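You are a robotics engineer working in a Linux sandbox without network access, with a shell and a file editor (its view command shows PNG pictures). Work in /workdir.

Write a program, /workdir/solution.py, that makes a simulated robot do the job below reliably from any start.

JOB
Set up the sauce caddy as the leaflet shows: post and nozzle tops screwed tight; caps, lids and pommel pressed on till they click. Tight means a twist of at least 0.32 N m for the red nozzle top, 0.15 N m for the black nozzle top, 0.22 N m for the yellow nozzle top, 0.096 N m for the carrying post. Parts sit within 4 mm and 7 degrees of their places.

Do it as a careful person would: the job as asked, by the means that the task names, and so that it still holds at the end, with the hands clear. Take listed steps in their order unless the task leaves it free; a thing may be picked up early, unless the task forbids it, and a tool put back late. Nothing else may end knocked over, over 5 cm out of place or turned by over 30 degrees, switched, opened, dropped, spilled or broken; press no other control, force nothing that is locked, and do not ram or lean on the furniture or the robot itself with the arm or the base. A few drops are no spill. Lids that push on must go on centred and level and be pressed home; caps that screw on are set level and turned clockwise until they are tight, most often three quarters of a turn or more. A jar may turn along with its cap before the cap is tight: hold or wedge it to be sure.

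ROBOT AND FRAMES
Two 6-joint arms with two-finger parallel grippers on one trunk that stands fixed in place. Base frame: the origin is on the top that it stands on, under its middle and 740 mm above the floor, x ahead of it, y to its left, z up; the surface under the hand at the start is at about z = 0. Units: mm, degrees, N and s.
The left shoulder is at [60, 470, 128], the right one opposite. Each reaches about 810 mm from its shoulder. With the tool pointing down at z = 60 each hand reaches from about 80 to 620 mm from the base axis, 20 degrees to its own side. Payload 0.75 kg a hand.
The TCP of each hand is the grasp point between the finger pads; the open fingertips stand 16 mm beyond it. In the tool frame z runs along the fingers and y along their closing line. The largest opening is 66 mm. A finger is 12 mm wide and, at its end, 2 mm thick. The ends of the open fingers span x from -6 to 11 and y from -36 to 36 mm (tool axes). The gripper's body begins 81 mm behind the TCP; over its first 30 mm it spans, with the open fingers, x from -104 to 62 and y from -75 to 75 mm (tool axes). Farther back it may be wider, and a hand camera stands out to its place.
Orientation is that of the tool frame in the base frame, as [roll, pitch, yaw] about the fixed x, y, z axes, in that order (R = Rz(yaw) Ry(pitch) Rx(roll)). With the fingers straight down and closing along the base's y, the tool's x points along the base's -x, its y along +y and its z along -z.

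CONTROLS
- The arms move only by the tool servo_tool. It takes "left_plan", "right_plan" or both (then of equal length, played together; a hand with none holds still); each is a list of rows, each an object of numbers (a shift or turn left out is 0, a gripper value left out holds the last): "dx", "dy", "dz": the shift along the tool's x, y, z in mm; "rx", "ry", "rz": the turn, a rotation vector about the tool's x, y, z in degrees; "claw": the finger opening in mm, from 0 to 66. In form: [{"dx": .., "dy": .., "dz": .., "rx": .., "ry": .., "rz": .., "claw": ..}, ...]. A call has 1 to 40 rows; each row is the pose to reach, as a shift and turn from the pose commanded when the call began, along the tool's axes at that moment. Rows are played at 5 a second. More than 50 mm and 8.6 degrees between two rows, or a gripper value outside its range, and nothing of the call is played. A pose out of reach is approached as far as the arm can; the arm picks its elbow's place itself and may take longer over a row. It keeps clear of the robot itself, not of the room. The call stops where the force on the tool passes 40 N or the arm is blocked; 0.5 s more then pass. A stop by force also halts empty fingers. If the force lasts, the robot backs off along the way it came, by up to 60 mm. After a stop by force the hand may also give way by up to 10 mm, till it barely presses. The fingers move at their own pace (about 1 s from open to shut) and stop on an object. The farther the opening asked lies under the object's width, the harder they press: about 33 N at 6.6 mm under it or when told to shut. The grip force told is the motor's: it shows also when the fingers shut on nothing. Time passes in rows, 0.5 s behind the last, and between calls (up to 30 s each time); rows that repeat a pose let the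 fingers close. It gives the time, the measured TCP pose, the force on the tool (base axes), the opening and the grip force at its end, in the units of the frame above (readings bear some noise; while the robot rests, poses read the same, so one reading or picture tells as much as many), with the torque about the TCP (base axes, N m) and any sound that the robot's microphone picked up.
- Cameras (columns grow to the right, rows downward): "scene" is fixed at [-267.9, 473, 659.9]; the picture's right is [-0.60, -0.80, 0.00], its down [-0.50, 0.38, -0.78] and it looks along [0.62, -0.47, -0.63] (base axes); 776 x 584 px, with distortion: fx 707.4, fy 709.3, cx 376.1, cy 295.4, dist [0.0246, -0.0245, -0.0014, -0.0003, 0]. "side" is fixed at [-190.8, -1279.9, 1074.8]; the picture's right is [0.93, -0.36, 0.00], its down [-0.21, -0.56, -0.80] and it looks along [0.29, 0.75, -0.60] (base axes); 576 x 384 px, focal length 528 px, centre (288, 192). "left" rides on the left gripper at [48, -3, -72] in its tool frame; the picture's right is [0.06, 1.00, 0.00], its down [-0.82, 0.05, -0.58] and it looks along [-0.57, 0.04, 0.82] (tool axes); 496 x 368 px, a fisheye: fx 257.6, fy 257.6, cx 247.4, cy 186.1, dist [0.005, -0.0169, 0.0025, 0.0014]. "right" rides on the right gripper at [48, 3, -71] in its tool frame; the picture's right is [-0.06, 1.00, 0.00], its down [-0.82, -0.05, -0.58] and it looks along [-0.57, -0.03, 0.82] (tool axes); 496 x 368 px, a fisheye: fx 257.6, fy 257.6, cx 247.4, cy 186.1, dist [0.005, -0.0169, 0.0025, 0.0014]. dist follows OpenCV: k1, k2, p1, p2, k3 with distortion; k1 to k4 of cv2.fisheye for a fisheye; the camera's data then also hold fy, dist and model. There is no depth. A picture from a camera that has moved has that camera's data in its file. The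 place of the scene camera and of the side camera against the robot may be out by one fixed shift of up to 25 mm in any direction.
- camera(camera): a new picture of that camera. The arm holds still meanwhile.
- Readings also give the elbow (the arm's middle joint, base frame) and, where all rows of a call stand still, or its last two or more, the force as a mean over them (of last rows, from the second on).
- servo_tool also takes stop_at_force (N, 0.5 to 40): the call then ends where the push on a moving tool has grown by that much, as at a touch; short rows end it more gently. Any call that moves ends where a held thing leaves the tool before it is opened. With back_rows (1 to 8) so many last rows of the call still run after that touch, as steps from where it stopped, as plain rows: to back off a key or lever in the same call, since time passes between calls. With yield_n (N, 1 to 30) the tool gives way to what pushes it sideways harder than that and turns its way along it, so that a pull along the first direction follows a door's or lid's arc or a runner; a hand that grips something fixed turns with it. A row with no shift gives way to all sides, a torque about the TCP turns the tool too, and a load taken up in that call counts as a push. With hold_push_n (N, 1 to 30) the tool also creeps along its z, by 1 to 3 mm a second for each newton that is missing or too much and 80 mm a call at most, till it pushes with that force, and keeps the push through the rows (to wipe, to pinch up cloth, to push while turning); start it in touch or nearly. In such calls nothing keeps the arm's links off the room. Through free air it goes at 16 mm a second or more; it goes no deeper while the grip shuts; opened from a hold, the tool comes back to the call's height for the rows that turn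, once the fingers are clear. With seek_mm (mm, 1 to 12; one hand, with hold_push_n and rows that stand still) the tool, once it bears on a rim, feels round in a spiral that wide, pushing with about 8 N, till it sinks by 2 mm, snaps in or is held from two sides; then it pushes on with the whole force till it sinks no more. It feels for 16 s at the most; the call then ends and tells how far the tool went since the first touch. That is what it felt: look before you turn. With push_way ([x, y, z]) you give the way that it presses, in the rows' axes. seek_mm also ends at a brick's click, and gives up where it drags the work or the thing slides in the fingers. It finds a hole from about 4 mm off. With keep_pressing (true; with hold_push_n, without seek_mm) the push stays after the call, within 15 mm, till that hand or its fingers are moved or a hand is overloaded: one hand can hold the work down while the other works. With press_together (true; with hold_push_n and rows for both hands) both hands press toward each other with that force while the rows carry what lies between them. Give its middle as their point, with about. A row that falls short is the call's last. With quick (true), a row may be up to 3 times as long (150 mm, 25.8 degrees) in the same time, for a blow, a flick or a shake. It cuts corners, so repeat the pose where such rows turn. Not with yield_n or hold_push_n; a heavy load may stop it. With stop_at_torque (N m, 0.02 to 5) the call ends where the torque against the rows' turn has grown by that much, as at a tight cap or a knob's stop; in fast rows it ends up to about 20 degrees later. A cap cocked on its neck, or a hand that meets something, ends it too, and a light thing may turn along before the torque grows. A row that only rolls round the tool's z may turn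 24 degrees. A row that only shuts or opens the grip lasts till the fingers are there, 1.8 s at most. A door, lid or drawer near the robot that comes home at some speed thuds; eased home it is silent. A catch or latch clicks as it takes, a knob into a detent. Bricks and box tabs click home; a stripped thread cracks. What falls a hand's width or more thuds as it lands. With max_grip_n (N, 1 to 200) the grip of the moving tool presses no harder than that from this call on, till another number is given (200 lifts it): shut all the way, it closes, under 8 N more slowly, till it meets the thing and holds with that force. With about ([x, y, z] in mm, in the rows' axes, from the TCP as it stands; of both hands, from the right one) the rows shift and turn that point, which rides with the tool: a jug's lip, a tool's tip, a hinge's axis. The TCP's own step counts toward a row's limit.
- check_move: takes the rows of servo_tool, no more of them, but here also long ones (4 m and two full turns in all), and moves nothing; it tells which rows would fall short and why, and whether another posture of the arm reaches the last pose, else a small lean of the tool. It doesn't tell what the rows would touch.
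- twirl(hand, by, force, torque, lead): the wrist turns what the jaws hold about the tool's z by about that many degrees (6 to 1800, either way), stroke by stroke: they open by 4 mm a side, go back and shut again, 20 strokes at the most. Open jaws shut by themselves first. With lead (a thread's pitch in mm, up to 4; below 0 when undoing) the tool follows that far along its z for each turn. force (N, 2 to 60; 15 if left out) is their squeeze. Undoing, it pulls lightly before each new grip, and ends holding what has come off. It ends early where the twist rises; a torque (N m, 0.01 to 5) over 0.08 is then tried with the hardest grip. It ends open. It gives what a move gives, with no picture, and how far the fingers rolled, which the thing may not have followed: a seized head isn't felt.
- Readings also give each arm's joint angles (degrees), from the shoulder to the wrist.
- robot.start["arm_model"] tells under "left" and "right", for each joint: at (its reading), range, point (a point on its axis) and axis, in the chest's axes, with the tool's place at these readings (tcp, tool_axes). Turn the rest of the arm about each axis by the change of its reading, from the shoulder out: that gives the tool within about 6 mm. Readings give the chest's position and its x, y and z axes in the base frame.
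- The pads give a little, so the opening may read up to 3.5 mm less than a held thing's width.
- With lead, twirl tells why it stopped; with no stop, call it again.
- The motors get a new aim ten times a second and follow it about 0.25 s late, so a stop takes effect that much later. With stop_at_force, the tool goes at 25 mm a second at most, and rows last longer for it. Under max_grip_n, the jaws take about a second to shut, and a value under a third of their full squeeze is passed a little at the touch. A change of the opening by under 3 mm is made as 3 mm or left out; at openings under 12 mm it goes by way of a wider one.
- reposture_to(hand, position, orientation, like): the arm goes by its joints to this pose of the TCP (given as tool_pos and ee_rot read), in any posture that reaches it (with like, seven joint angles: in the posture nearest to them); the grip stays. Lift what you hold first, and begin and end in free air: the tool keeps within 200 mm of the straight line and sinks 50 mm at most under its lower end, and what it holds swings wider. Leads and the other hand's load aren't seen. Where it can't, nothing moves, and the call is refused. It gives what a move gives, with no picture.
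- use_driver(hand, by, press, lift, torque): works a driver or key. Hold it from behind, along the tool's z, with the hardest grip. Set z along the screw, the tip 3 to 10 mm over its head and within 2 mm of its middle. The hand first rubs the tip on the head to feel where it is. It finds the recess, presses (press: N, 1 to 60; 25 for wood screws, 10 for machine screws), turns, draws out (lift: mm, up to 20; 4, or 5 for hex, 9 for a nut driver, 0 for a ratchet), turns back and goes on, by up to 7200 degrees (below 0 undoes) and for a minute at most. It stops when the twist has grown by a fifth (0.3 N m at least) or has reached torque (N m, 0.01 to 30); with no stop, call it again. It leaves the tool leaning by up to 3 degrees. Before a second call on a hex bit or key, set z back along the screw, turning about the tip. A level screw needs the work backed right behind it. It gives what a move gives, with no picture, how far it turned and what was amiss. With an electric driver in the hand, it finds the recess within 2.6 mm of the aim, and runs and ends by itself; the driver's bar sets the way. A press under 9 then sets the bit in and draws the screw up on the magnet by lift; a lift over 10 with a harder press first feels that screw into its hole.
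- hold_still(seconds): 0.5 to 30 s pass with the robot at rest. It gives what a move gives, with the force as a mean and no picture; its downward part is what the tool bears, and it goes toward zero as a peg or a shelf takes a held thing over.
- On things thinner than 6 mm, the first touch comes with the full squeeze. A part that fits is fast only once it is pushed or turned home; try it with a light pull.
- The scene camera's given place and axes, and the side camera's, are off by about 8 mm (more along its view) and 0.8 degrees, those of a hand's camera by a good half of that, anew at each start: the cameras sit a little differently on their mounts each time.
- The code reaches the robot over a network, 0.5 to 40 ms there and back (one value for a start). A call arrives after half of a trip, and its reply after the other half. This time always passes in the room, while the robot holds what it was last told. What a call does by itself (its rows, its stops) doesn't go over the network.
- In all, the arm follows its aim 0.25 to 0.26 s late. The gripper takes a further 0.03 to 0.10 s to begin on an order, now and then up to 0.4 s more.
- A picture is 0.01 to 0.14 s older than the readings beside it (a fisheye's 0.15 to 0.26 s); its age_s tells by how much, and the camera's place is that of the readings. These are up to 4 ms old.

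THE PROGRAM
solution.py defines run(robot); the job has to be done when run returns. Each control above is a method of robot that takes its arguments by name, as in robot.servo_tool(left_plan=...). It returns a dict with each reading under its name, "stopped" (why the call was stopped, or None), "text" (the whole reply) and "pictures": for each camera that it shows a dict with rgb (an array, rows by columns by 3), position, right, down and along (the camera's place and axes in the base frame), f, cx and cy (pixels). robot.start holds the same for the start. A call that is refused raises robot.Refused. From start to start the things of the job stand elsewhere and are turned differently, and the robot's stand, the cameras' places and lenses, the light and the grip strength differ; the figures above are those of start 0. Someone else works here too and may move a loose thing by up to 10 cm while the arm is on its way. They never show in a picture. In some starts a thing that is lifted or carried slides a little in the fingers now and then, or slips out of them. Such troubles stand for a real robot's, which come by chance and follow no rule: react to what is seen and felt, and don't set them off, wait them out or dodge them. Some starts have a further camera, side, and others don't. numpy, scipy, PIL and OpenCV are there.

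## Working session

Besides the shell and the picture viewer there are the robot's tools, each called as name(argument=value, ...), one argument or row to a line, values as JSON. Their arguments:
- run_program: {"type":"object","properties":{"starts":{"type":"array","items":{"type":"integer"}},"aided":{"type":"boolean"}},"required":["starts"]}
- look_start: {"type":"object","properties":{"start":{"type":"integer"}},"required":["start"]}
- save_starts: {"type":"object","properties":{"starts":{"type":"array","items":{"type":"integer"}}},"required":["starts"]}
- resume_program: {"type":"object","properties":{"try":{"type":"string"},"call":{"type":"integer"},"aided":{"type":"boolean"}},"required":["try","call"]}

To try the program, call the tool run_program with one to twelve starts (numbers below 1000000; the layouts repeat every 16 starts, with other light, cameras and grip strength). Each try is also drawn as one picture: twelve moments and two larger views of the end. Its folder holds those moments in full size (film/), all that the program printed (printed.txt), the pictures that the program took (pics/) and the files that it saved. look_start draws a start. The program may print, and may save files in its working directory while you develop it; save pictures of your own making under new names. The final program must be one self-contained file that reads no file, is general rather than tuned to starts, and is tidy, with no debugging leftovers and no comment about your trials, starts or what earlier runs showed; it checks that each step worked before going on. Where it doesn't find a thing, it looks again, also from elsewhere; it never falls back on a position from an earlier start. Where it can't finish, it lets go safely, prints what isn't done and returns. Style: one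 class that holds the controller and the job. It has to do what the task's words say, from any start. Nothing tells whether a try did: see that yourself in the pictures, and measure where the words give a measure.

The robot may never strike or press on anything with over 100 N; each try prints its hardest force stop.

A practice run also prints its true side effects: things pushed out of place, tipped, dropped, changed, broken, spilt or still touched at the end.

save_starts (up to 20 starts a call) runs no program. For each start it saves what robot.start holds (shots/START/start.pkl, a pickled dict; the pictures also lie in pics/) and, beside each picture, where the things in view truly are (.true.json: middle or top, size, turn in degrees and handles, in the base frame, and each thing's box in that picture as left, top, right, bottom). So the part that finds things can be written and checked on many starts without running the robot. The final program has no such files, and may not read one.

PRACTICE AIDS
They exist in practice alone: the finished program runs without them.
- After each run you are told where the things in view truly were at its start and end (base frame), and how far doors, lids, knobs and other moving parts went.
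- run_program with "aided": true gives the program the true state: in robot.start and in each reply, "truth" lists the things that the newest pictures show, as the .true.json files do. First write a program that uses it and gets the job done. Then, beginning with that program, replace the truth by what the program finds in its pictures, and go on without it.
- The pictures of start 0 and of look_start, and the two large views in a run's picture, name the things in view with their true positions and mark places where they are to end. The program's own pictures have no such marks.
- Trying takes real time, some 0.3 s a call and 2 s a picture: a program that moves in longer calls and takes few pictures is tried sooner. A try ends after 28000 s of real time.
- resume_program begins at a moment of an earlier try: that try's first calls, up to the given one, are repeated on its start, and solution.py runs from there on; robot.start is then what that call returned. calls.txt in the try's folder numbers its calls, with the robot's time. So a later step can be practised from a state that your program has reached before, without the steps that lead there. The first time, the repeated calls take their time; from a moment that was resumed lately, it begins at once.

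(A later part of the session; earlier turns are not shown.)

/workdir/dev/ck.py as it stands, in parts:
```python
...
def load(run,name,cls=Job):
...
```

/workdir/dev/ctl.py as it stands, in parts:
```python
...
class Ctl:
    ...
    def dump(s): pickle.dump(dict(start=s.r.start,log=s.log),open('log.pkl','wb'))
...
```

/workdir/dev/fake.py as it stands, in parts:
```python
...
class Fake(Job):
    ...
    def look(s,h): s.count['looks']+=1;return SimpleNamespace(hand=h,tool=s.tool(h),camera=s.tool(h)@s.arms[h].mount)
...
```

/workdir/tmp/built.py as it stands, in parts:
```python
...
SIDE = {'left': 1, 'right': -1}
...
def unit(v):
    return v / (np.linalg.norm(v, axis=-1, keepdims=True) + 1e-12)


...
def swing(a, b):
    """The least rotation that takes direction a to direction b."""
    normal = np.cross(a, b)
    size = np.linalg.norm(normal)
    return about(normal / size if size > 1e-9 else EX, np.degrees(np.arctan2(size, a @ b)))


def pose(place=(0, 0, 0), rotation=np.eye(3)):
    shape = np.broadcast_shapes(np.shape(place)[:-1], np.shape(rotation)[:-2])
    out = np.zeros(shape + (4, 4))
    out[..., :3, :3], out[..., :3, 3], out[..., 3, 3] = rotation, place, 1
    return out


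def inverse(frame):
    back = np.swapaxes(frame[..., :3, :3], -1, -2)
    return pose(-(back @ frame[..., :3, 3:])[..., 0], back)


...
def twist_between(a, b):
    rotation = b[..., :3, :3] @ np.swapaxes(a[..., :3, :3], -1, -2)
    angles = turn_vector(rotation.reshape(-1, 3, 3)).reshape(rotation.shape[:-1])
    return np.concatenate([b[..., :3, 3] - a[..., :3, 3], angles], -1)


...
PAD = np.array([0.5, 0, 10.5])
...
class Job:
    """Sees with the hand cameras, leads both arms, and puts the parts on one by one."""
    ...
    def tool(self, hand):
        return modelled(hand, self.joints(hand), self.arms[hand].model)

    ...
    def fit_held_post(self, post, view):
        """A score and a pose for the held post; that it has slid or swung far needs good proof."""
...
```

View /workdir/runs/048_start73/film.png

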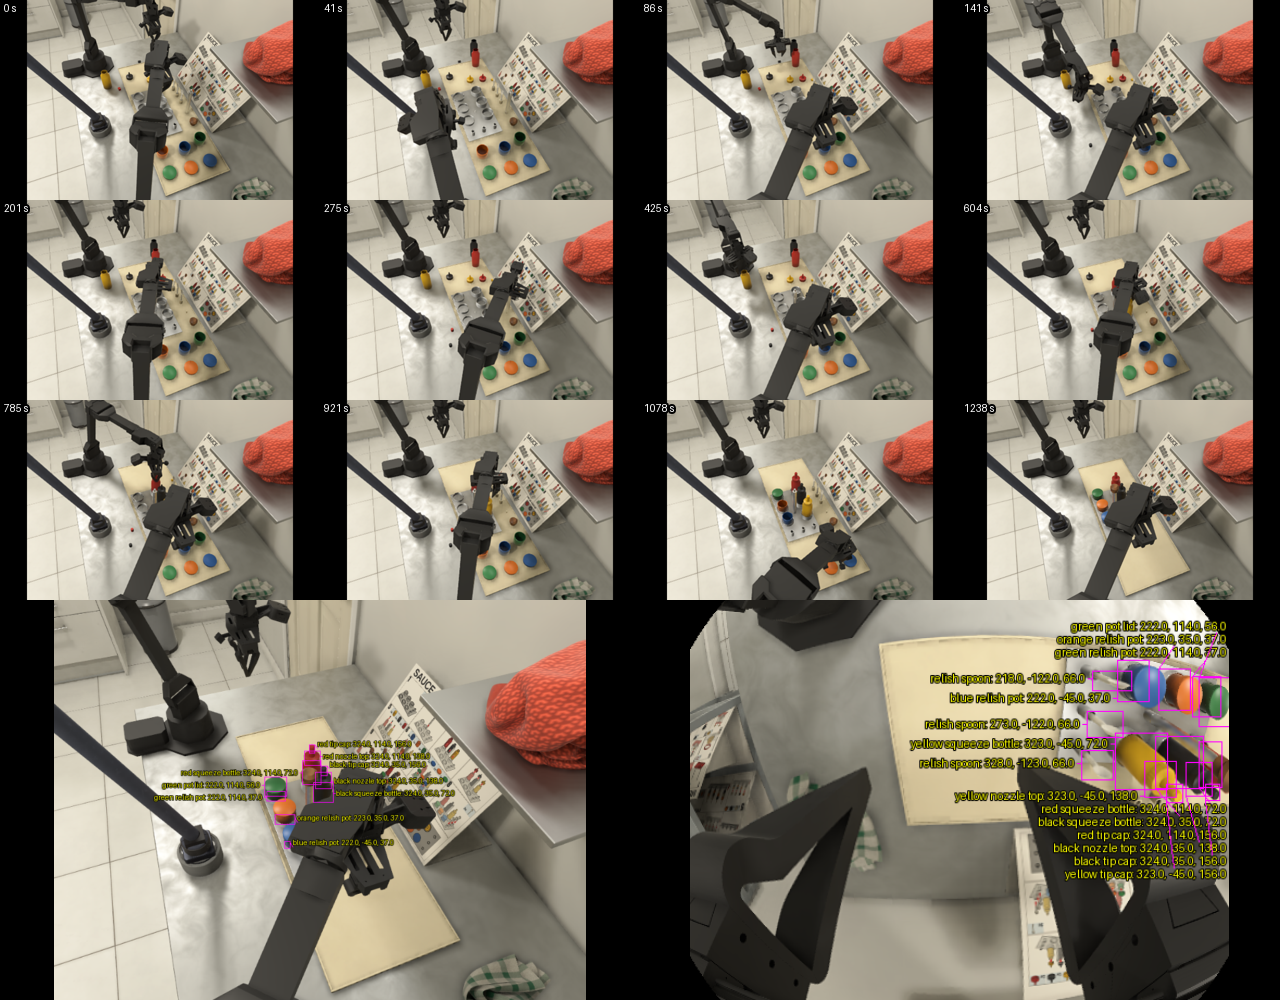

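```bash
cd /workdir && cat > /tmp/m.py <<'E'
import cv2,numpy as np
ns=[113,117,119,123,125,133,136,142,153,158,169,177,182,193,203,212,217,249,252,254,258,260,267,270,276,281]
ims=[]
import os
for n in ns:
    p=f'runs/048_start73/pics/{n:03d}_right.png'
    if not os.path.exists(p): continue
    im=cv2.imread(p)[60:330,140:360]
    im=cv2.resize(im,None,fx=1.25,fy=1.25,interpolation=cv2.INTER_CUBIC)
    cv2.putText(im,str(n),(5,20),0,.7,(0,255,255),2);ims.append(im)
while len(ims)%7: ims.append(0*ims[0])
cv2.imwrite('tmp/a.png',np.vstack([np.hstack(ims[i:i+7]) for i in range(0,len(ims),7)]))
E
python /tmp/m.py; sed -n 176,300p runs/048_start73/calls.txt | awk '{printf "%s:%s:%s  ", $1,$2,substr($4,1,3)}'; cat runs/048_start73/pics/125_right.json
```

```text
176:245.9:cam  177:247.8:ser  178:248.6:ser  179:249.3:ser  180:250.0:ser  181:251.2:ser  182:252.1:ser  183:253.2:ser  184:253.2:cam  185:255.2:ser  186:256.3:ser  187:257.2:ser  188:258.4:ser  189:258.4:cam  190:260.3:ser  191:261.1:ser  192:261.8:ser  193:262.9:ser  194:263.8:ser  195:264.9:ser  196:266.7:ser  197:267.4:ser  198:268.2:ser  199:268.9:ser  200:270.0:ser  201:271.2:ser  202:271.9:ser  203:273.0:ser  204:274.2:ser  205:275.4:ser  206:276.5:ser  207:277.4:ser  208:278.1:ser  209:278.9:ser  210:280.0:ser  211:280.9:ser  212:282.1:ser  213:283.2:ser  214:284.1:ser  215:285.2:ser  216:286.6:ser  217:287.9:ser  218:289.9:ser  219:289.9:cam  220:291.4:ser  221:291.4:cam  222:292.7:ser  223:292.7:cam  224:293.5:ser  225:294.8:ser  226:296.1:ser  227:296.1:cam  228:300.4:ser  229:300.4:cam  230:302.3:ser  231:303.1:ser  232:304.2:ser  233:305.1:ser  234:306.2:ser  235:306.2:cam  236:307.9:ser  237:309.1:ser  238:309.1:cam  239:311.1:ser  240:311.9:ser  241:313.0:ser  242:313.9:ser  243:315.1:ser  244:315.1:cam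  245:316.9:ser  246:318.2:ser  247:319.4:ser  248:320.5:ser  249:320.5:cam  250:322.4:ser  251:326.5:ser  252:330.4:ser  253:331.3:ser  254:333.3:ser  255:334.0:ser  256:334.7:ser  257:336.4:ser  258:342.8:ser  259:343.9:ser  260:344.6:ser  261:347.7:ser  262:348.4:ser  263:349.2:ser  264:350.9:ser  265:356.4:ser  266:357.6:ser  267:358.3:ser  268:361.4:ser  269:363.1:ser  270:368.6:ser  271:369.8:ser  272:370.5:ser  273:373.6:ser  274:374.3:ser  275:375.1:ser  276:375.8:ser  277:377.5:ser  278:383.1:ser  279:384.3:ser  280:385.0:ser  281:388.1:ser  282:388.8:ser  283:389.6:ser  284:391.1:ser  285:397.7:ser  286:398.9:ser  287:399.6:ser  288:401.1:ser  289:401.8:ser  290:402.6:ser  291:403.7:ser  292:405.0:ser  293:406.3:ser  294:407.6:ser  295:409.0:ser  296:410.3:ser  297:411.6:ser  298:425.1:ser  299:425.1:cam  300:426.5:ser  {"position": [244.6, -55.1, 257.3], "right": [-0.7892, 0.6125, -0.0462], "down": [0.4058, 0.5763, 0.7093], "along": [0.4611, 0.5411, -0.7033], "f": 257.6, "cx": 247.4, "cy": 186.1, "fy": 257.6, "dist": [0.005, -0.0169, 0.0025, 0.0014], "model": "fisheye", "age_s": 0.21}
```

View /workdir/tmp/a.png

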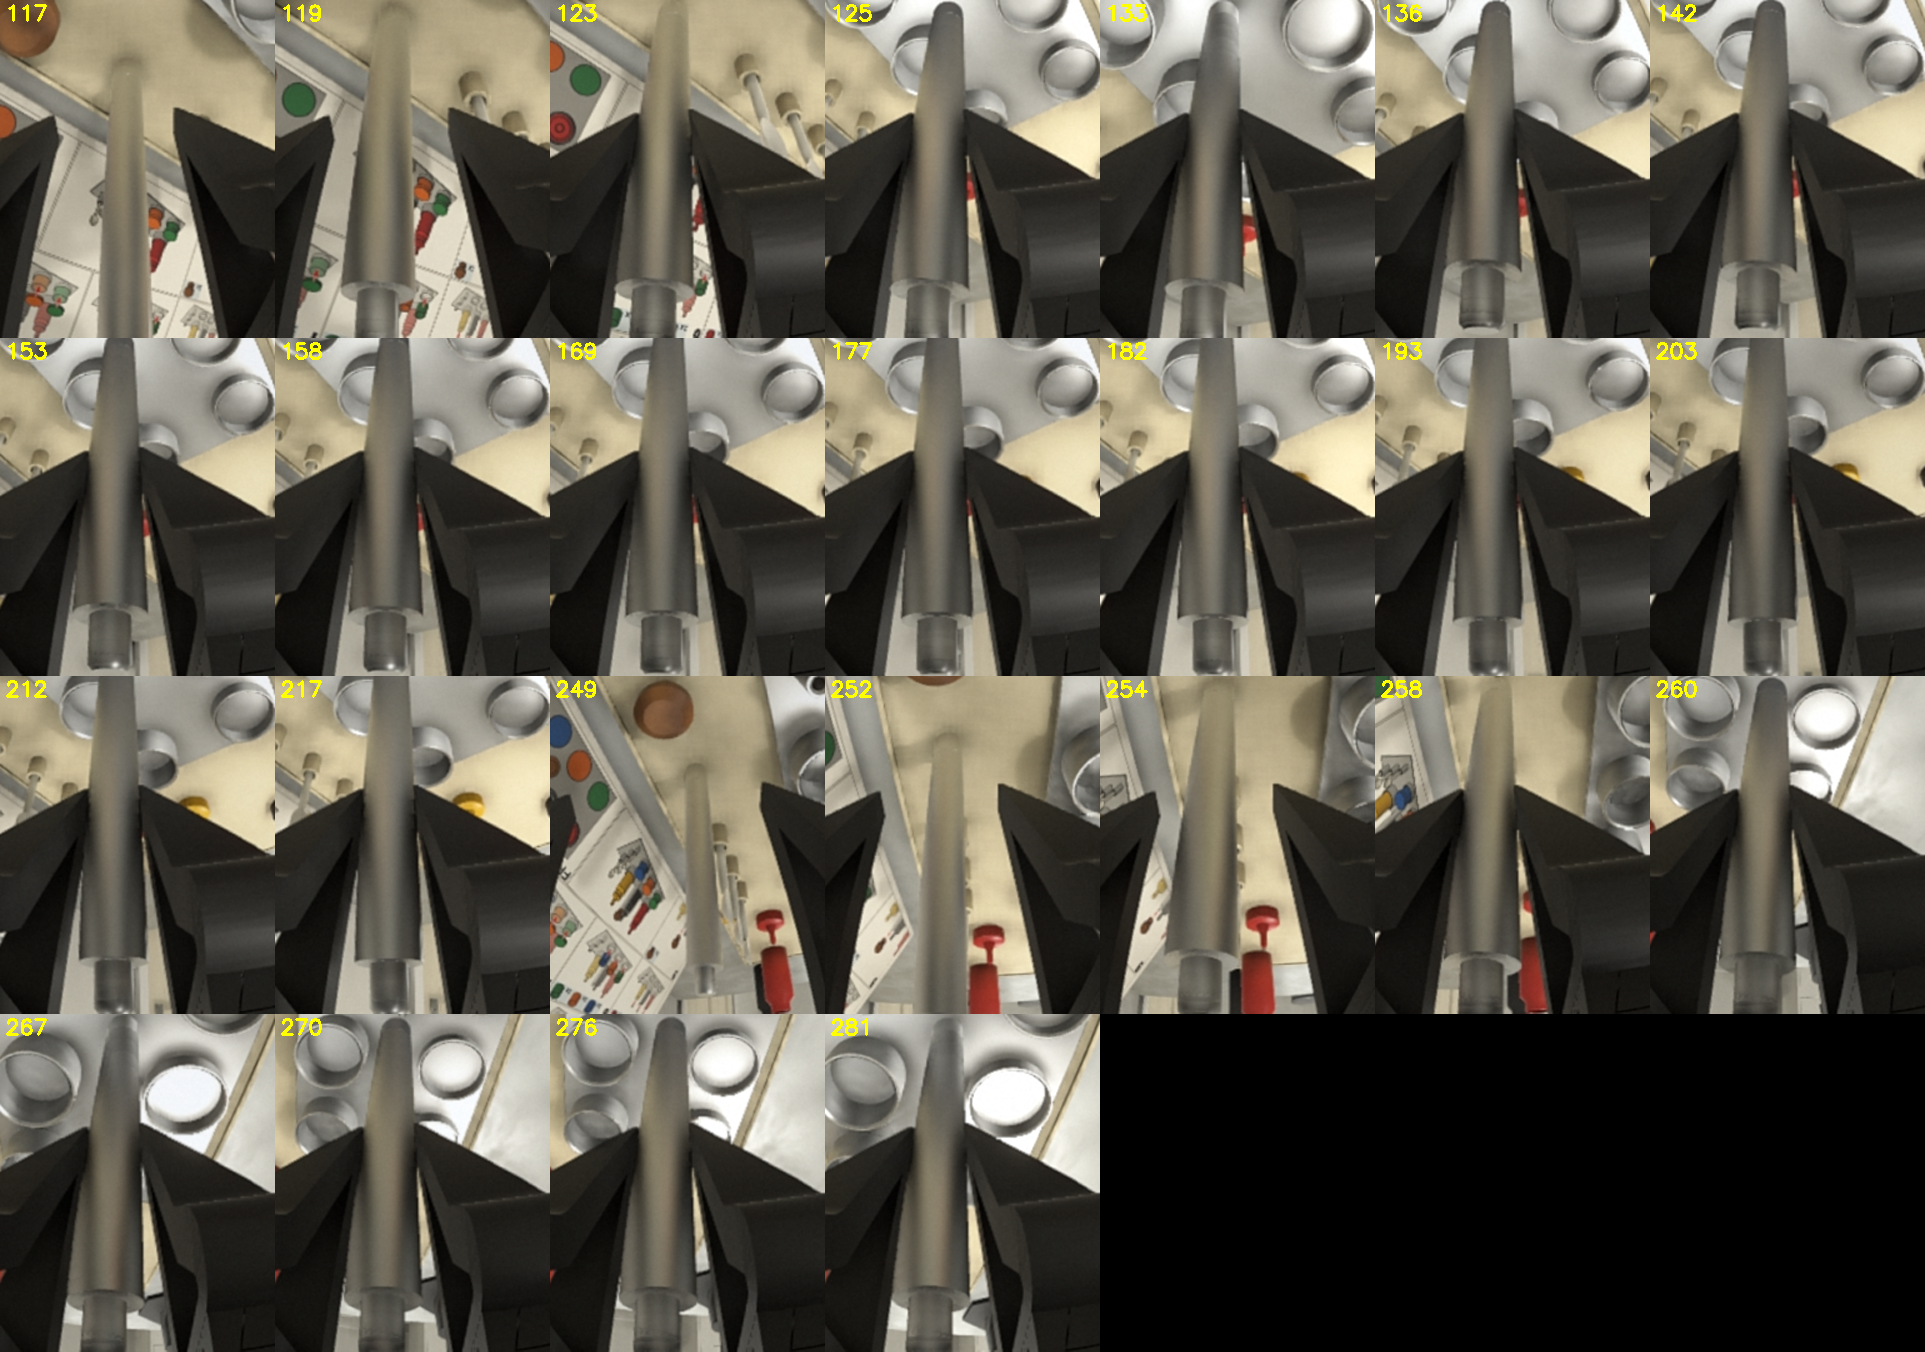

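```bash
cd /workdir/dev && ls -lt | head -30; cat wrapper.py; ls -t t*.py | head -6 | while read f; do echo "== $f"; head -c 1500 $f; done
```

```text
total 132616
-rw-r--r-- 1 agent agent     7196 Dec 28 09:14 fake.py
-rw-r--r-- 1 agent agent      466 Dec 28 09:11 t91.py
-rw-r--r-- 1 agent agent     1395 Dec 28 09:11 e91.py
-rw-r--r-- 1 agent agent     1322 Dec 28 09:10 t90.py
-rw-r--r-- 1 agent agent      504 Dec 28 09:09 t89.py
-rw-r--r-- 1 agent agent      425 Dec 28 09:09 t88.py
-rw-r--r-- 1 agent agent      523 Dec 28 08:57 t87.py
-rw-r--r-- 1 agent agent     5779 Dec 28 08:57 e90.py
-rw-r--r-- 1 agent agent      436 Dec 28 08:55 t86.py
-rw-r--r-- 1 agent agent      637 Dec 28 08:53 t85.py
-rw-r--r-- 1 agent agent     1871 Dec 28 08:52 t84.py
-rw-r--r-- 1 agent agent      871 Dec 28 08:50 t83.py
-rw-r--r-- 1 agent agent      631 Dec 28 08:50 sheetrun.py
-rw-r--r-- 1 agent agent     2096 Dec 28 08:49 t82.py
-rw-r--r-- 1 agent agent      969 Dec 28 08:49 t81.py
-rw-r--r-- 1 agent agent     1314 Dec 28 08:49 raw.py
-rw-r--r-- 1 agent agent     1132 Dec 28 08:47 t80.py
-rw-r--r-- 1 agent agent      473 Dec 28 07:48 t79.py
-rw-r--r-- 1 agent agent      832 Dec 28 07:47 t78.py
-rw-r--r-- 1 agent agent      903 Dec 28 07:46 t77.py
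-rw-r--r-- 1 agent agent      535 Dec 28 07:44 t76.py
-rw-r--r-- 1 agent agent      716 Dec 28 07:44 t75.py
-rw-r--r-- 1 agent agent     1327 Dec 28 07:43 t74.py
-rw-r--r-- 1 agent agent      636 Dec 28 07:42 t73.py
-rw-r--r-- 1 agent agent      322 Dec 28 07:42 t72.py
-rw-r--r-- 1 agent agent      621 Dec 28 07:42 t71.py
-rw-r--r-- 1 agent agent      314 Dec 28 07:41 t70.py
-rw-r--r-- 1 agent agent      801 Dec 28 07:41 ends.py
-rwxr-xr-x 1 agent agent      176 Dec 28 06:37 rep.sh
import sys; sys.path[:0]=['/workdir/src','/workdir/dev']
from f_steps import *
from harness import *
def run(robot):
    whole(Job,robot)
== t91.py
from ck import *
c=load('043_start33','end');p=c.parts['post']
for q in c.parts.values(): q.frame=None
P=pickle.load(open('../tmp/posts2.pkl','rb'));cur=None
for name,v,old in P:
    c.arms[v.hand].held=p;h=(v.tool@old)[2,3]-18;far=np.hypot(*(v.tool@old)[:2,3])>50
    if not far and 10<h<45: continue
    p.in_hand=old if far else cur
    s,f=c.fit_held_post(p,v);cur=inverse(v.tool)@f
    print(f'{name:11} z {h:4.0f} {s:.2f}',cur[:3,3],'peg' if far else f[:3,3])
== t90.py
from ck import *
import e_job
c=load('043_start33','end');p=c.parts['post'];ims=[]
for q in c.parts.values(): q.frame=None
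P=pickle.load(open('../tmp/posts2.pkl','rb'))
collar=e_job.collar_match
def plain(view,frames):
    toward = unit((inverse(frames[0]) @ view.camera)[:3, 3] * [1, 1, 0])
    arc, light = RADIUS['post'] * about(EZ, np.arange(-50, 51, 10.0)) @ toward, channel(view, np.ones(3) / 3)
    beyond, on = (sample(light, project(view, carry(frames, arc*k)), True).mean(1) for k in (1.12,.88))
    d=abs(beyond-on);plain.d=d.max()
    return d/d.max()
def none(view,frames): return np.zeros(len(frames))
last={}
for name,v,old in P:
    run=name.split(':')[0];c.arms[v.hand].held=p;row=f'{name:11} z {(v.tool@old)[2,3]-18:4.0f}'
    h=(v.tool@old)[2,3]-18;far=np.hypot(*(v.tool@old)[:2,3])>50
    for m in (collar,none,plain):
        e_job.collar_match=m;p.in_hand=last.get(run,old) if not far else old
        s,f=c.fit_held_post(p,v);g=inverse(v.tool)@f;row+=f' | {s:.2f} {g[:3,3]}'
        if m is none and far: last[run]=g
    if not far: last[run]=g
    print(row,f'contrast {plain.d:.0f}', 'peg' if far else '')
    if not far and h>45:
        B=[carry(f,lathe((9,0),(9,.01)))]
        im=zoom(v,carry(f,10*EZ[None])[0],32,4,B,4);cv2.putText(im,name,(5,20),0,.6,(0,255,0),2);ims.append(im)
show(ims,5)
== t89.py
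from ck import *
c=load('043_start33','end');p=c.parts['post'];ims=[]
for q in c.parts.values(): q.frame=None
P={n:(v,o) for f in('posts','posts2') for n,v,o in pickle.load(open(f'../tmp/{f}.pkl','rb'))}
for name in sys.argv[1:]:
    v,old=P[name];c.arms[v.hand].held=p;p.in_hand=old
    s,f=c.fit_held_post(p,v)
    B=[carry(f,lathe((9,0),(9,.01))),carry(f,lathe((9,20),(9,20.01)))]
    im=zoom(v,carry(f,10*EZ[None])[0],32,6,B,4);cv2.putText(im,name,(5,20),0,.6,(0,255,0),2);ims.append(im)
show(ims,4)
== t88.py
from ck import *
OUT=[]
for run in sorted(glob.glob('/workdir/runs/046_*')):
    run=run.split('/')[-1];c=load(run,'end')
    for v in views(run,c):
        if v.state and v.state['arms'][v.hand][1]=='post':
            restore(c,v);p=c.arms[v.hand].held
            OUT.append((f'{run[:3]}_{run[9:]}:{v.n}',v,p.in_hand.copy()));v.state=v.truth=None
pickle.dump(OUT,open('../tmp/posts2.pkl','wb'));print([o[0] for o in OUT])
== t87.py
from ck import *
c=load('043_start33','end');p=c.parts['post'];ims=[]
for q in c.parts.values(): q.frame=None
P=pickle.load(open('../tmp/posts.pkl','rb'))
for name,v,old in P:
    pads=v.tool@pose(PAD);c.arms[v.hand].held=p;p.in_hand=old;t=time.time()
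    s,f=c.fit_held_post(p,v);g=inverse(pads)@f;g0=pose(-PAD)@old
    print(f'{name:12} {s:.2f} h {inverse(g0)[2,3]:.0f} -> {inverse(g)[2,3]:.0f} tilt {np.degrees(np.arctan2(g0[0,2],-g0[2,2])):5.1f} -> {np.degrees(np.arctan2(g[0,2],-g[2,2])):5.1f}  {time.time()-t:.1f}s')
== t86.py
from ck import *
O=pickle.load(open('../tmp/t84_0.pkl','rb'))+pickle.load(open('../tmp/t84_1.pkl','rb'));O.sort(key=lambda o:o[0])
for name,R,T,pads,grip in O:
    s,d,t,N=(np.array([r[i] for r in R],float) for i in (0,1,2,4))
    print(f'{name:12} h0 {inverse(grip)[2,3]:.0f}',' '.join('%2.0f'%(100*s[(d==k)&(abs(t)<7)].max()) for k in range(-4,37,4)),' | T',' '.join('%3.0f'%(100*T[(d==k)&(abs(t)<7)].max()) for k in range(-4,37,4)))
```

```bash
cd /workdir && cat > /tmp/m.py <<'E'
import cv2,numpy as np
ims=[]
for n in [125,133,136,260,267,270,276,281]:
    im=cv2.imread(f'runs/048_start73/pics/{n:03d}_right.png')[20:150,190:290]
    im=cv2.resize(im,None,fx=4.6,fy=4.6,interpolation=cv2.INTER_CUBIC)
    cv2.putText(im,str(n),(5,20),0,.7,(0,0,255),2);ims.append(im)
cv2.imwrite('tmp/a.png',np.vstack([np.hstack(ims[i:i+4]) for i in range(0,len(ims),4)]))
E
python /tmp/m.py
```

```text
(no output)
```

View /workdir/tmp/a.png

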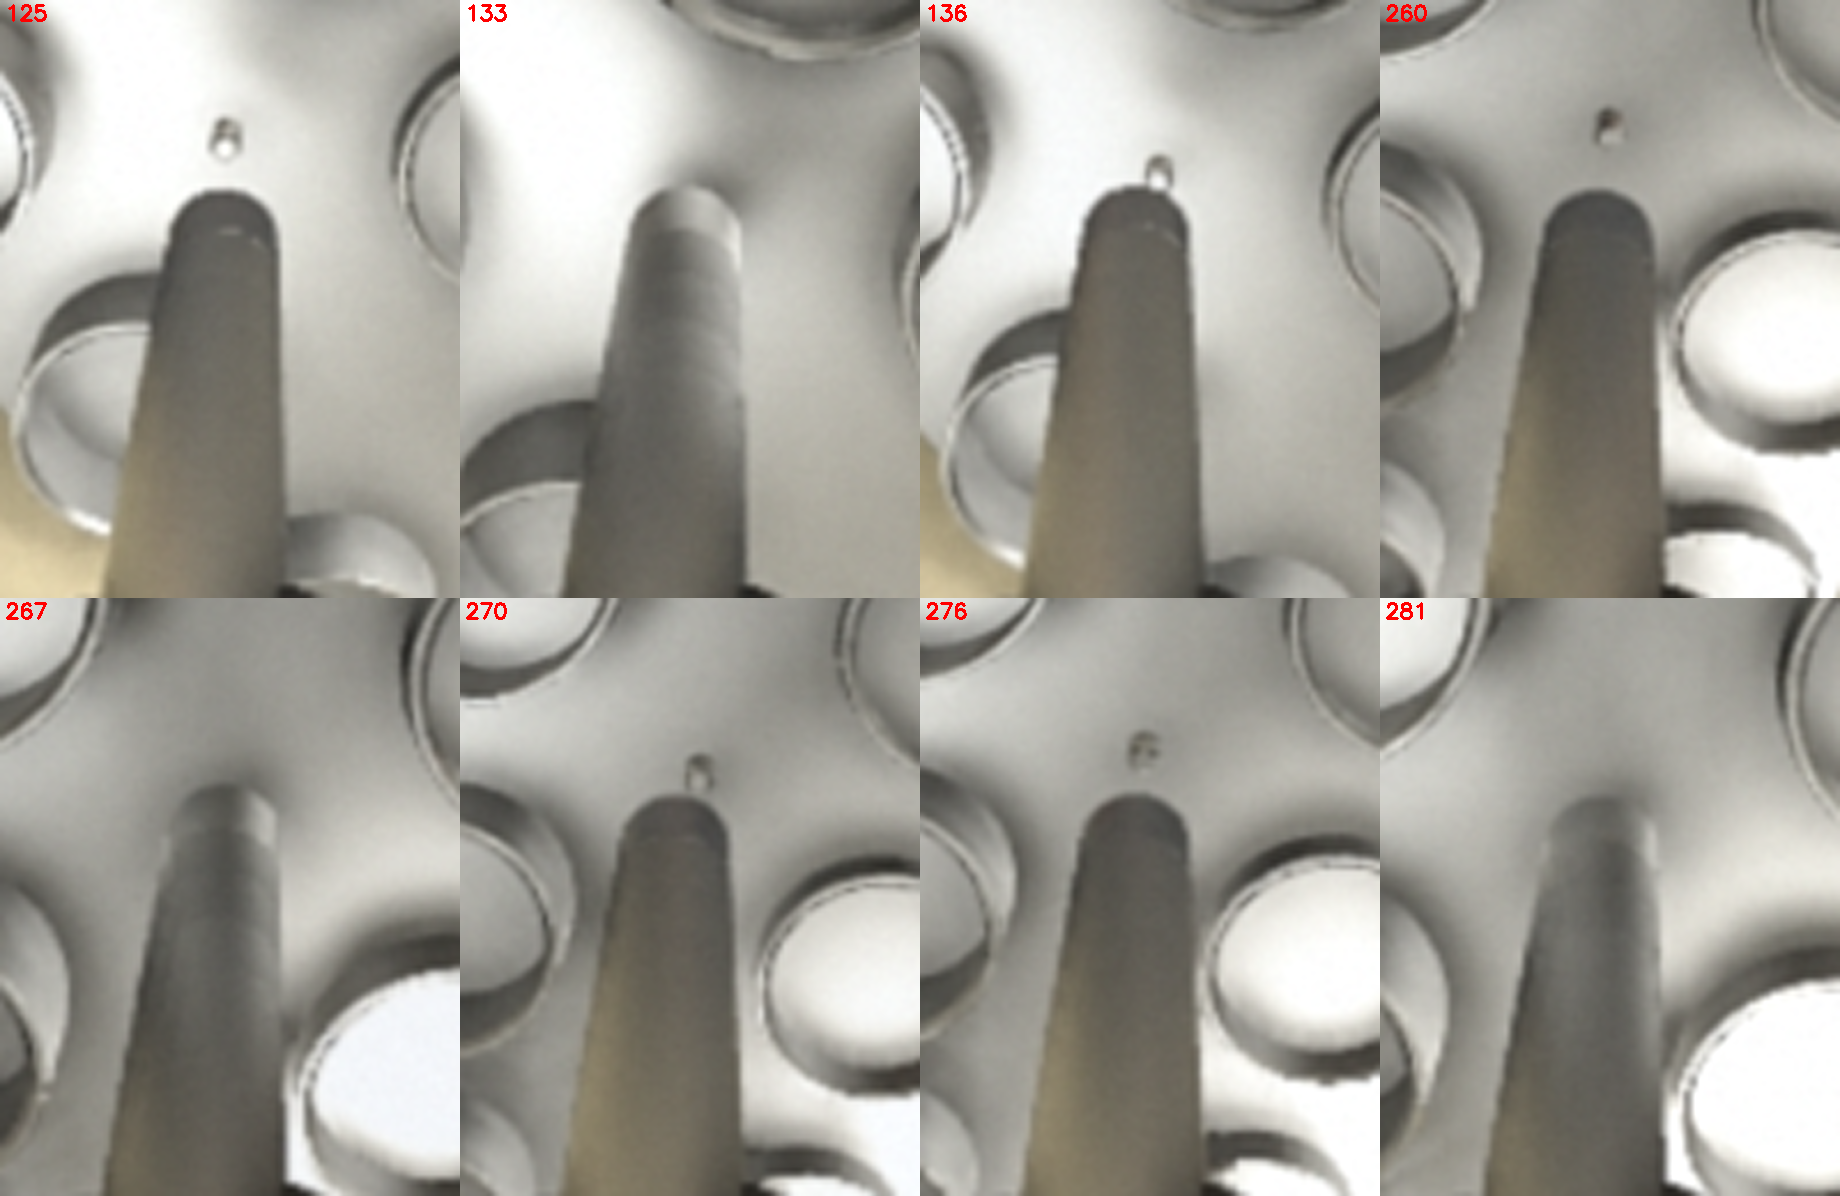

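```bash
cd /workdir/dev && cat raw.py; echo ======; cat t81.py; echo =====; cat ck.py; echo ====; cat harness.py
```

```text
"views from a run without a log (tool frame only)"
from ck import *
import json
from PIL import Image
def rawview(f,gap):
    j=json.load(open(f[:-4]+'.json'));v=SimpleNamespace(rgb=np.array(Image.open(f).convert('RGB')),gap=gap,masks={},focus=np.array([j['f'],j['fy']]),centre=np.array([j['cx'],j['cy']]),lens=np.append(np.flip(j['dist']),1),gain=np.ones(3))
    v.told=pose(j['position'],Rotation.from_matrix(np.array([j['right'],j['down'],j['along']]).T).as_matrix());return v
TOLD={'right':pose((48,3,-71),Rotation.from_matrix(np.array([[-.06,1,0],[-.82,-.05,-.58],[-.57,-.03,.82]]).T).as_matrix()),'left':pose((48,-3,-72),Rotation.from_matrix(np.array([[.06,1,0],[-.82,.05,-.58],[-.57,.04,.82]]).T).as_matrix())}
def rawmount(run,h):
    fs=sorted(glob.glob(f'/workdir/runs/{run}/pics/0[0-3][0-9]_{h}.png'))[1:5];m=TOLD[h]
    return nudged(m,np.median([twist_between(m,fit_mount(rawview(f,66),m)) for f in fs],0))
def held(run,n,h,gap,mount):
    v=rawview(f'/workdir/runs/{run}/pics/{n:03d}_{h}.png',gap);v.camera=mount;v.hand=h;v.n=n
    rows,columns=np.indices(v.rgb.shape[:2]);rim=np.hypot(columns-v.centre[0],rows-v.centre[1])>262;rim[:2]=rim[-2:]=rim[:,:2]=rim[:,-2:]=True
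    v.free=np.uint8(~rim&(silhouette(v,finger_bodies(gap),2)==0))
    v.tool=pose((0,0,150),DOWN);v.camera=v.tool@mount;return v
======
"collect held-post views"
from raw import *
out=[];m=rawmount('044_start51','right');nom=inverse(pose(108*EZ,DOWN)@pose(-PAD))
for run,n in [('044_start51',n) for n in(161,172,183,193,201)]+[('045_start51',161)]:
    out.append((f'{run[:3]}_51:{n}',held(run,n,'right',16.5,m),nom))
for run in ['043_start%d'%k for k in range(33,45)]+['042_start46','042_start48','039_start27','039_start30']:
    c=load(run,'end');D=pickle.load(open(f'/workdir/runs/{run}/log.pkl','rb'));c.robot=Cam();k=0
    for e in D['log']:
        if e['name']=='camera' and e['state']['arms'][e['k']['camera']][1]=='post' and k<4:
            c.robot.r=e['r'];c.now=e['last'];v=c.snap(e['k']['camera']);v.state=e['state'];v.now=e['last'];restore(c,v);k+=1
            v=SimpleNamespace(**{a:b for a,b in vars(v).items() if a not in('state','now')})
            out.append((f'{run[:3]}_{run[9:]}:{e["n"]}',v,c.parts['post'].in_hand))
pickle.dump(out,open('../tmp/posts.pkl','wb'));print(len(out))
=====
import sys,pickle,glob,time;sys.path[:0]=['/workdir/src']
from f_steps import *
from u1 import dots,save,sheet,STUD
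np.set_printoptions(suppress=True,linewidth=170,precision=1)
def load(run,name,cls=Job):
    c=cls.__new__(cls);n,d=pickle.load(open(glob.glob(f'/workdir/runs/{run}')[0]+f'/ck_{name}.pkl','rb'));vars(c).update(d)
    for a,v in dict(plate=np.eye(4),whim=0.,dice=np.random.default_rng(0)).items(): vars(c).setdefault(a,v)
    for p in c.parts.values():
        if p.colour in('steel','pale'): p.colour='grey'
        vars(p).setdefault('missed_at',[])
    for h,a in c.arms.items():
        if len(a.model)==17:
            a.told_mount=a.mount;a.mount=a.fingers[0];a.mount_fits=[0]*5;a.model=np.r_[a.model[:8],np.zeros(42),a.model[14:]]
            for k in range(4): c.calibrate(h)
    return c
class Cam:
    def camera(s,camera): return s.r
def views(run,c,which=None):
    "views of a run's log, placed with c's calibration"
    D=pickle.load(open(f'/workdir/runs/{run}/log.pkl','rb'));c.robot=Cam();V=[];now=c.now
    for e in D['log']:
        if e['name']=='camera' and e['k']['camera'] in SIDE:
            c.robot.r=e['r'];c.now=e['last'];v=c.snap(e['k']['camera']);c.place_view(v);v.n=e['n'];v.state=e.get('state');v.now=e['last'];v.truth=e['r'].get('truth');v.gain=c.gains[v.hand];V.append(v)
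    c.now=now;return V
def fixt():
    return [lathe((r,top-.01),(r,top))+[x,y,0] for x,y,r,top in FIXTURES]
def draw(v,B,k=1.6,step=5,im=None,col=(255,0,255)):
    return dots(v,np.vstack([outline(v,b,step)[0] for b in B]),k,im,col)
def show(ims,cols=2): save('/workdir/tmp/a.png',sheet(ims,cols))
def zoom(v,X,half=30,k=8,B=(),step=3):
    u=project(v,np.array(X,float)[None])[0];A=np.array([[k,0,-(u[0]-half)*k],[0,k,-(u[1]-half)*k]])
    im=cv2.warpAffine(v.rgb,A,(int(2*half*k),)*2,flags=cv2.INTER_CUBIC)
    for b in B:
        for p in (project(v,outline(v,b,step)[0])-u+half)*k:
            if abs(p).max()<5000: cv2.circle(im,(int(p[0]*16),int(p[1]*16)),16,(255,0,255),-1,cv2.LINE_AA,4)
    return im

def restore(c,v):
    "puts c into the state at view v"
    for k,(f,i,d) in v.state['parts'].items(): p=c.parts[k];p.frame,p.in_hand,p.done=f,i,d
    for h,(m,n) in v.state['arms'].items(): c.arms[h].held=n and c.parts[n];c.arms[h].model=m.copy() if len(m)>17 else c.arms[h].model
    c.plate=v.state.get('plate',np.eye(4));c.now=v.now;c.place_view(v);v.gain=v.state['gains'][v.hand]
import e_job; e_job.Job=Job
====
import sys,pickle,time,os,traceback,copy
import numpy as np
np.set_printoptions(suppress=True,linewidth=170,precision=1)
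def snapshot(c):
    return dict(parts={k:(p.frame,p.in_hand,p.done) for k,p in c.parts.items()},arms={h:(a.model.copy(),a.held and a.held.name) for h,a in c.arms.items()},gains=dict(c.gains),plate=c.plate,by=[f.name for f in traceback.extract_stack() if '/src/' in f.filename or 'solution' in f.filename])
def truth(c,*words):
    for e in c.robot.log[::-1]:
        if e['name']=='camera':
            return [(t['name'][:9],np.round(t['centre'],1).tolist(),t['yaw'],t['tilt']) for t in e['r'].get('truth',[]) if any(w in t['name'] for w in words)]
class Spy:
    "robot wrapper that logs"
    def __init__(s,r,n=0): s.r=r;s.start=r.start;s.Refused=r.Refused;s.log=[];s.n=n;s.c=None
    def __getattr__(s,name):
        f=getattr(s.r,name)
        def g(**k):
            r=f(**k);s.n+=1
            s.log.append(dict(n=s.n,name=name,k=k,r=r,last=s.c.now if s.c is not None and name=='camera' else None,state=snapshot(s.c) if s.c is not None and name=='camera' else None))
            t=[l for l in r['text'].split('\n') if not l.startswith(('left_','right_','chest','clock','stops so')) and 'joints allow' not in l] if name!='camera' else []
            if t: print(f'   [{s.n} {name}]',' | '.join(t)[:420])
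            return r
        return g
def mark(c,name):
    d={k:v for k,v in vars(c).items() if k!='robot'}
    pickle.dump((c.robot.n,d),open(f'ck_{name}.pkl','wb'));print(f'MARK {name} call {c.robot.n} t={c.now["clock"]}')
def begin(cls,robot,ck=None):
    sys.stdout=open('out.txt','w',buffering=1)
    s=Spy(robot);c=cls(s);s.c=c
    if ck:
        s.n,d=pickle.load(open(ck,'rb'));P=c.parts;vars(c).update(d);upgrade(c,P)
        for a in c.arms.values(): vars(a).setdefault('way',np.zeros(6));vars(a).setdefault('parked',True);vars(a).setdefault('busy',False)
        if 'left_tool_pos' in robot.start: c.now=robot.start
    return c
def end(c): pickle.dump(dict(start=c.robot.start,log=c.robot.log),open('log.pkl','wb'));mark(c,'end')
def guard(c,f):
    try: f()
    except Exception: traceback.print_exc(file=sys.stdout)
    end(c)
def st(c,h,tag=''):
    M=c.tool(h);print(tag,h[0],'tcp',M[:3,3],'z',(M[:3,2]*57.3).round(1)[:2],'gap',c.gap(h),'grip',c.now[h+'_grip_force'],'F',c.now[h+'_force'],'M',c.now[h+'_moment'],'t',c.now['clock'])
def sideview(c,h,target,dist,yaws,leans,minclear=6):
    "tool pose whose camera has target ~18 deg above its axis"
    import e_job as J
    best=None
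    for l in leans:
        for y in yaws:
            R=J.facing(y,l);T=J.pose(np.array(target,float)-R@(c.arms[h].mount[:3,3]+dist*J.unit(np.array([-.25,0,1]))),R)
            q=c.joints_for(h,T)
            if J.joint_room(q)>0 and c.clearance(h,q[None],66)[0]>minclear: print('sideview',y,l);return T

def short(v):
    from types import SimpleNamespace as N
    if isinstance(v,N): return getattr(v,'name',None) or ('view' if hasattr(v,'rgb') else '{'+' '.join(f'{k}={short(x)}' for k,x in vars(v).items())+'}')
    if isinstance(v,np.ndarray):
        if v.shape==(4,4): return f'<{v[:3,3]} z{(v[:3,2]*57.3).round(1)}>'
        return str(v.round(2)) if v.size<10 else f'arr{v.shape}'
    if isinstance(v,(tuple,list)): return '('+','.join(short(x) for x in v[:6])+')'
    if isinstance(v,float): return f'{v:.2f}'
    return str(v)
def trace(cls,names):
    "subclass that prints calls and results"
    class T(cls): pass
    depth=[0]
    def wrap(n):
        f=getattr(cls,n)
        def g(s,*a,**k):
            pre='  '*depth[0];depth[0]+=1;n0=s.robot.n
            big=n in('take','mount','survey','recover')
            if big: print(pre+f'>{n}',*[short(x) for x in a],f'[{n0}] t={s.now["clock"]}')
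            try: r=f(s,*a,**k)
            except Exception as e: print(pre+f'!{n}',*[short(x) for x in a][:1],repr(e),f'[{s.robot.n}]');raise
            finally: depth[0]-=1
            extra=''
            for x in a:
                if hasattr(x,'kind') and n in('refit','inspect','find','sight'): extra=('%.2f '%x.score if n=='refit' else '')+short(x.frame)
            if n=='check_hold': extra=short(s.arms[a[0]].held.in_hand)
            if n=='look': r_=f'agree {r.agree}'
            else: r_=short(r)
            print(pre+f'{n}',*[short(x) for x in a][:1],'->',r_,extra,f'[{s.robot.n}]')
            return r
        setattr(T,n,g)
    for n in names.split():
        if hasattr(cls,n): wrap(n)
    return T

def upgrade(c,P):
    "old checkpoints -> current part list"
    old=c.parts
    if 'brown pommel' in old:
        old['pommel']=old.pop('brown pommel');old['first spoon'],old['third spoon']=old['third spoon'],old['first spoon']
        for k,p in P.items():
            p.frame=old[k].frame
            if p.place is not None and np.hypot(*(p.frame[:2,3]-p.place[:2]))<6 or p.kind=='nozzle' and p.frame[2,3]>100: p.placed=p.done=True
        c.parts=P
    else:
        for k,p in P.items():
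            for a,v in vars(p).items(): vars(old[k]).setdefault(a,v)
            old[k].colour,old[k].place=p.colour,p.place

NAMES='mount take refit check_hold hand_over righting inspect find set_down sight reach_round recover put_aside press_from_above'
def whole(Job,robot,ck=None):
    class X(Job):
        def mount(s,p):
            Job.mount(s,p);mark(s,p.name.replace(' ','_'))
        def survey(s):
            if ck: return
            Job.survey(s);mark(s,'survey')
            for p in s.parts.values(): print('  ',p.name,short(p.frame))
        def recover(s,p):
            mark(s,f'trouble{s.robot.n}');Job.recover(s,p)
    c=begin(trace(X,NAMES),robot,ck)
    guard(c,lambda:print('LEFT OVER',c.work() or c.finish(),'plate',short(c.plate),heading_(c.plate)))
def heading_(f): return round(float(np.degrees(np.arctan2(f[1,0],f[0,0]))),2)
```

```bash
cd /workdir/dev && export OMP_NUM_THREADS=1 OPENBLAS_NUM_THREADS=1 && cat > replay.py <<'E'
"replays the pictures of a run without a log through Job.look"
from ck import *
import json
from PIL import Image
TM={h:a.told_mount for h,a in load('047_start61','end').arms.items()}
class R:
    def __init__(s): s.start={f'{h}_{k}':v for h in SIDE for k,v in dict(tool_pos=[300,200*SIDE[h],280],ee_rot=[180,0,180],finger_gap=66).items()}
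    def camera(s,camera): return {'pictures':{camera:s.shot}}
def feed(c,f,gap):
    h=f[:-4].split('_')[-1];j=json.load(open(f[:-4]+'.json'));j['rgb']=np.array(Image.open(f).convert('RGB'));c.robot.shot=j
    cam=pose(j['position'],Rotation.from_matrix(np.array([j['right'],j['down'],j['along']]).T).as_matrix());t=cam@inverse(TM[h])
    c.now={**c.now,h+'_tool_pos':t[:3,3],h+'_ee_rot':Rotation.from_matrix(t[:3,:3]).as_euler('xyz',degrees=True),h+'_finger_gap':gap}
    v=c.look(h);v.n=int(f.split('/')[-1].split('_')[0]);return v
def pics(run,h): return sorted(glob.glob(f'/workdir/runs/{run}/pics/*_{h}.png'),key=lambda f:int(f.split('/')[-1].split('_')[0]))[1:]
E
cat > t92.py <<'E'
from replay import *
print([twist_between(TM[h],load('047_start66','end').arms[h].told_mount) for h in SIDE])
c=Job(R());p=c.parts['post'];h='right';V=[]
for f in pics('048_start73',h):
    n=int(f.split('/')[-1].split('_')[0])
    if n>281: break
    held=123<=n<=217 or n>=258
    if n in(123,258):
        g=pose(-PAD)@inverse(v.tool)@p.stand;g=pose(rotation=swing(g[:3,2],unit(g[:3,2]*[1,0,1])))@g;g[1,3]=0;p.in_hand=pose(PAD)@g;c.arms[h].held=p
    if n==249: p.in_hand=None;c.arms[h].held=None
    v=feed(c,f,16.5 if held else 40 if n in(117,119,252,254) else 66)
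    if held:
        old=p.in_hand.copy();s,fr=c.fit_held_post(p,v);V.append((n,v,old))
        if s>.35: p.in_hand=inverse(v.tool)@fr
        g=pose(-PAD)@inverse(v.tool)@fr
        print(n,f'agree {v.agree} s {s:.2f} before',(v.tool@old)[:3,3],'after',fr[:3,3],'axis',fr[:3,2]*57.3,f'h {inverse(g)[2,3]:.0f} tilt {np.degrees(np.arctan2(g[0,2],-g[2,2])):.1f}','tool z',v.tool[:3,2]*57.3)
pickle.dump(V,open('../tmp/posts3.pkl','wb'))
E
python t92.py
```

```text
[array([-0.1,  0. ,  0.1, -0.1, -0. , -0.1]), array([-0.2,  0.2,  0. , -0.1,  0. , -0.1])]
123 agree 100 s 0.64 before [150.9 -56.   31.6] after [147.4 -58.1  32.4] axis [ 2.4  1.7 57.2] h 108 tilt -14.1 tool z [  8.    7.7 -56.2]
125 agree 138 s 0.74 before [-2. -2. 79.] after [-0.8  1.1 79.7] axis [ 0.2  0.  57.3] h 107 tilt -11.9 tool z [  6.5   9.8 -56.1]
133 agree 119 s 0.77 before [ 0.1  0.7 19.6] after [ 3.2  6.8 20.1] axis [-1.9 -3.5 57.2] h 107 tilt -7.7 tool z [  6.6   9.6 -56.1]
136 agree 130 s 0.80 before [ 0.4 -0.1 79.8] after [-1.3 -6.5 75.6] axis [ 0.6  3.1 57.2] h 111 tilt -10.9 tool z [  4.9   6.3 -56.7]
142 agree 125 s 0.81 before [ 1.3  1.3 80.8] after [ 1.   0.5 81. ] axis [-0.4 -0.2 57.3] h 111 tilt -11.3 tool z [  5.9   9.9 -56.1]
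153 agree 129 s 0.74 before [ 0.7  1.  77.1] after [-0.7 -2.4 77.4] axis [ 0.3  1.3 57.3] h 111 tilt -13.1 tool z [  6.   10.2 -56.1]
158 agree 126 s 0.78 before [ 0.2 -0.2 78.5] after [-1.2 -2.7 78.7] axis [ 0.5  1.2 57.3] h 111 tilt -14.7 tool z [  6.6  11.5 -55.7]
169 agree 131 s 0.86 before [ 0.4 -0.1 80.8] after [-1.6 -3.2 81.3] axis [ 1.   1.7 57.3] h 110 tilt -16.7 tool z [  7.1  12.7 -55.4]
177 agree 124 s 0.92 before [-0.1 -0.2 78.9] after [-1.  -2.1 79. ] axis [ 0.6  0.9 57.3] h 110 tilt -17.8 tool z [  8.   14.4 -54.9]
182 agree 126 s 0.89 before [ 0.4  0.2 78.3] after [-0.5 -1.7 78.4] axis [ 0.7  1.1 57.3] h 110 tilt -19.0 tool z [  8.5  15.2 -54.6]
193 agree 120 s 0.83 before [ 0.5 -0.1 78.4] after [-0.7 -2.1 78.5] axis [ 0.8  1.3 57.3] h 110 tilt -20.5 tool z [  9.   16.3 -54.2]
203 agree 123 s 0.90 before [ 0.2 -0.6 77.1] after [-0.7 -1.5 77.1] axis [ 0.7  0.7 57.3] h 110 tilt -21.2 tool z [  9.5  17.3 -53.8]
212 agree 124 s 0.87 before [ 0.  -0.2 78.8] after [-0.8 -1.7 78.8] axis [ 0.6  0.9 57.3] h 110 tilt -22.3 tool z [ 10.2  18.1 -53.4]
217 agree 123 s 0.80 before [-0.4 -0.2 78.7] after [-1.9 -2.5 78.7] axis [ 1.   1.6 57.3] h 110 tilt -24.2 tool z [ 10.8  18.8 -53. ]
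258 agree 73 s 0.65 before [151.3 -55.6  36.4] after [151.1 -56.9  37. ] axis [ 0.3  0.6 57.3] h 108 tilt -12.3 tool z [ -0.2  11.6 -56.1]
260 agree 113 s 0.77 before [ 0.3 -0.3 76.4] after [-0.5  1.3 77. ] axis [ 0.6 -0.8 57.3] h 107 tilt -11.5 tool z [ -3.2  11.8 -56. ]
267 agree 83 s 0.76 before [-0.  -0.5 19.9] after [-2.7  6.4 20.3] axis [ 1.4 -4.2 57.1] h 107 tilt -7.6 tool z [ -2.5  11.7 -56. ]
270 agree 100 s 0.76 before [-0.   0.9 82.3] after [ 2.8 -4.7 82.6] axis [-1.4  1.9 57.3] h 107 tilt -10.9 tool z [ -1.4   8.6 -56.6]
276 agree 101 s 0.79 before [-0.4 -0.6 75.9] after [-0.4 -0.8 76.1] axis [ 0.1  0.2 57.3] h 107 tilt -10.8 tool z [ -2.8  10.1 -56.3]
281 agree 82 s 0.72 before [ 0.6 -1.9 20.8] after [-0.4 -1.9 20.7] axis [ 0.3 -0.1 57.3] h 107 tilt -10.7 tool z [ -2.5  10.6 -56.3]
```

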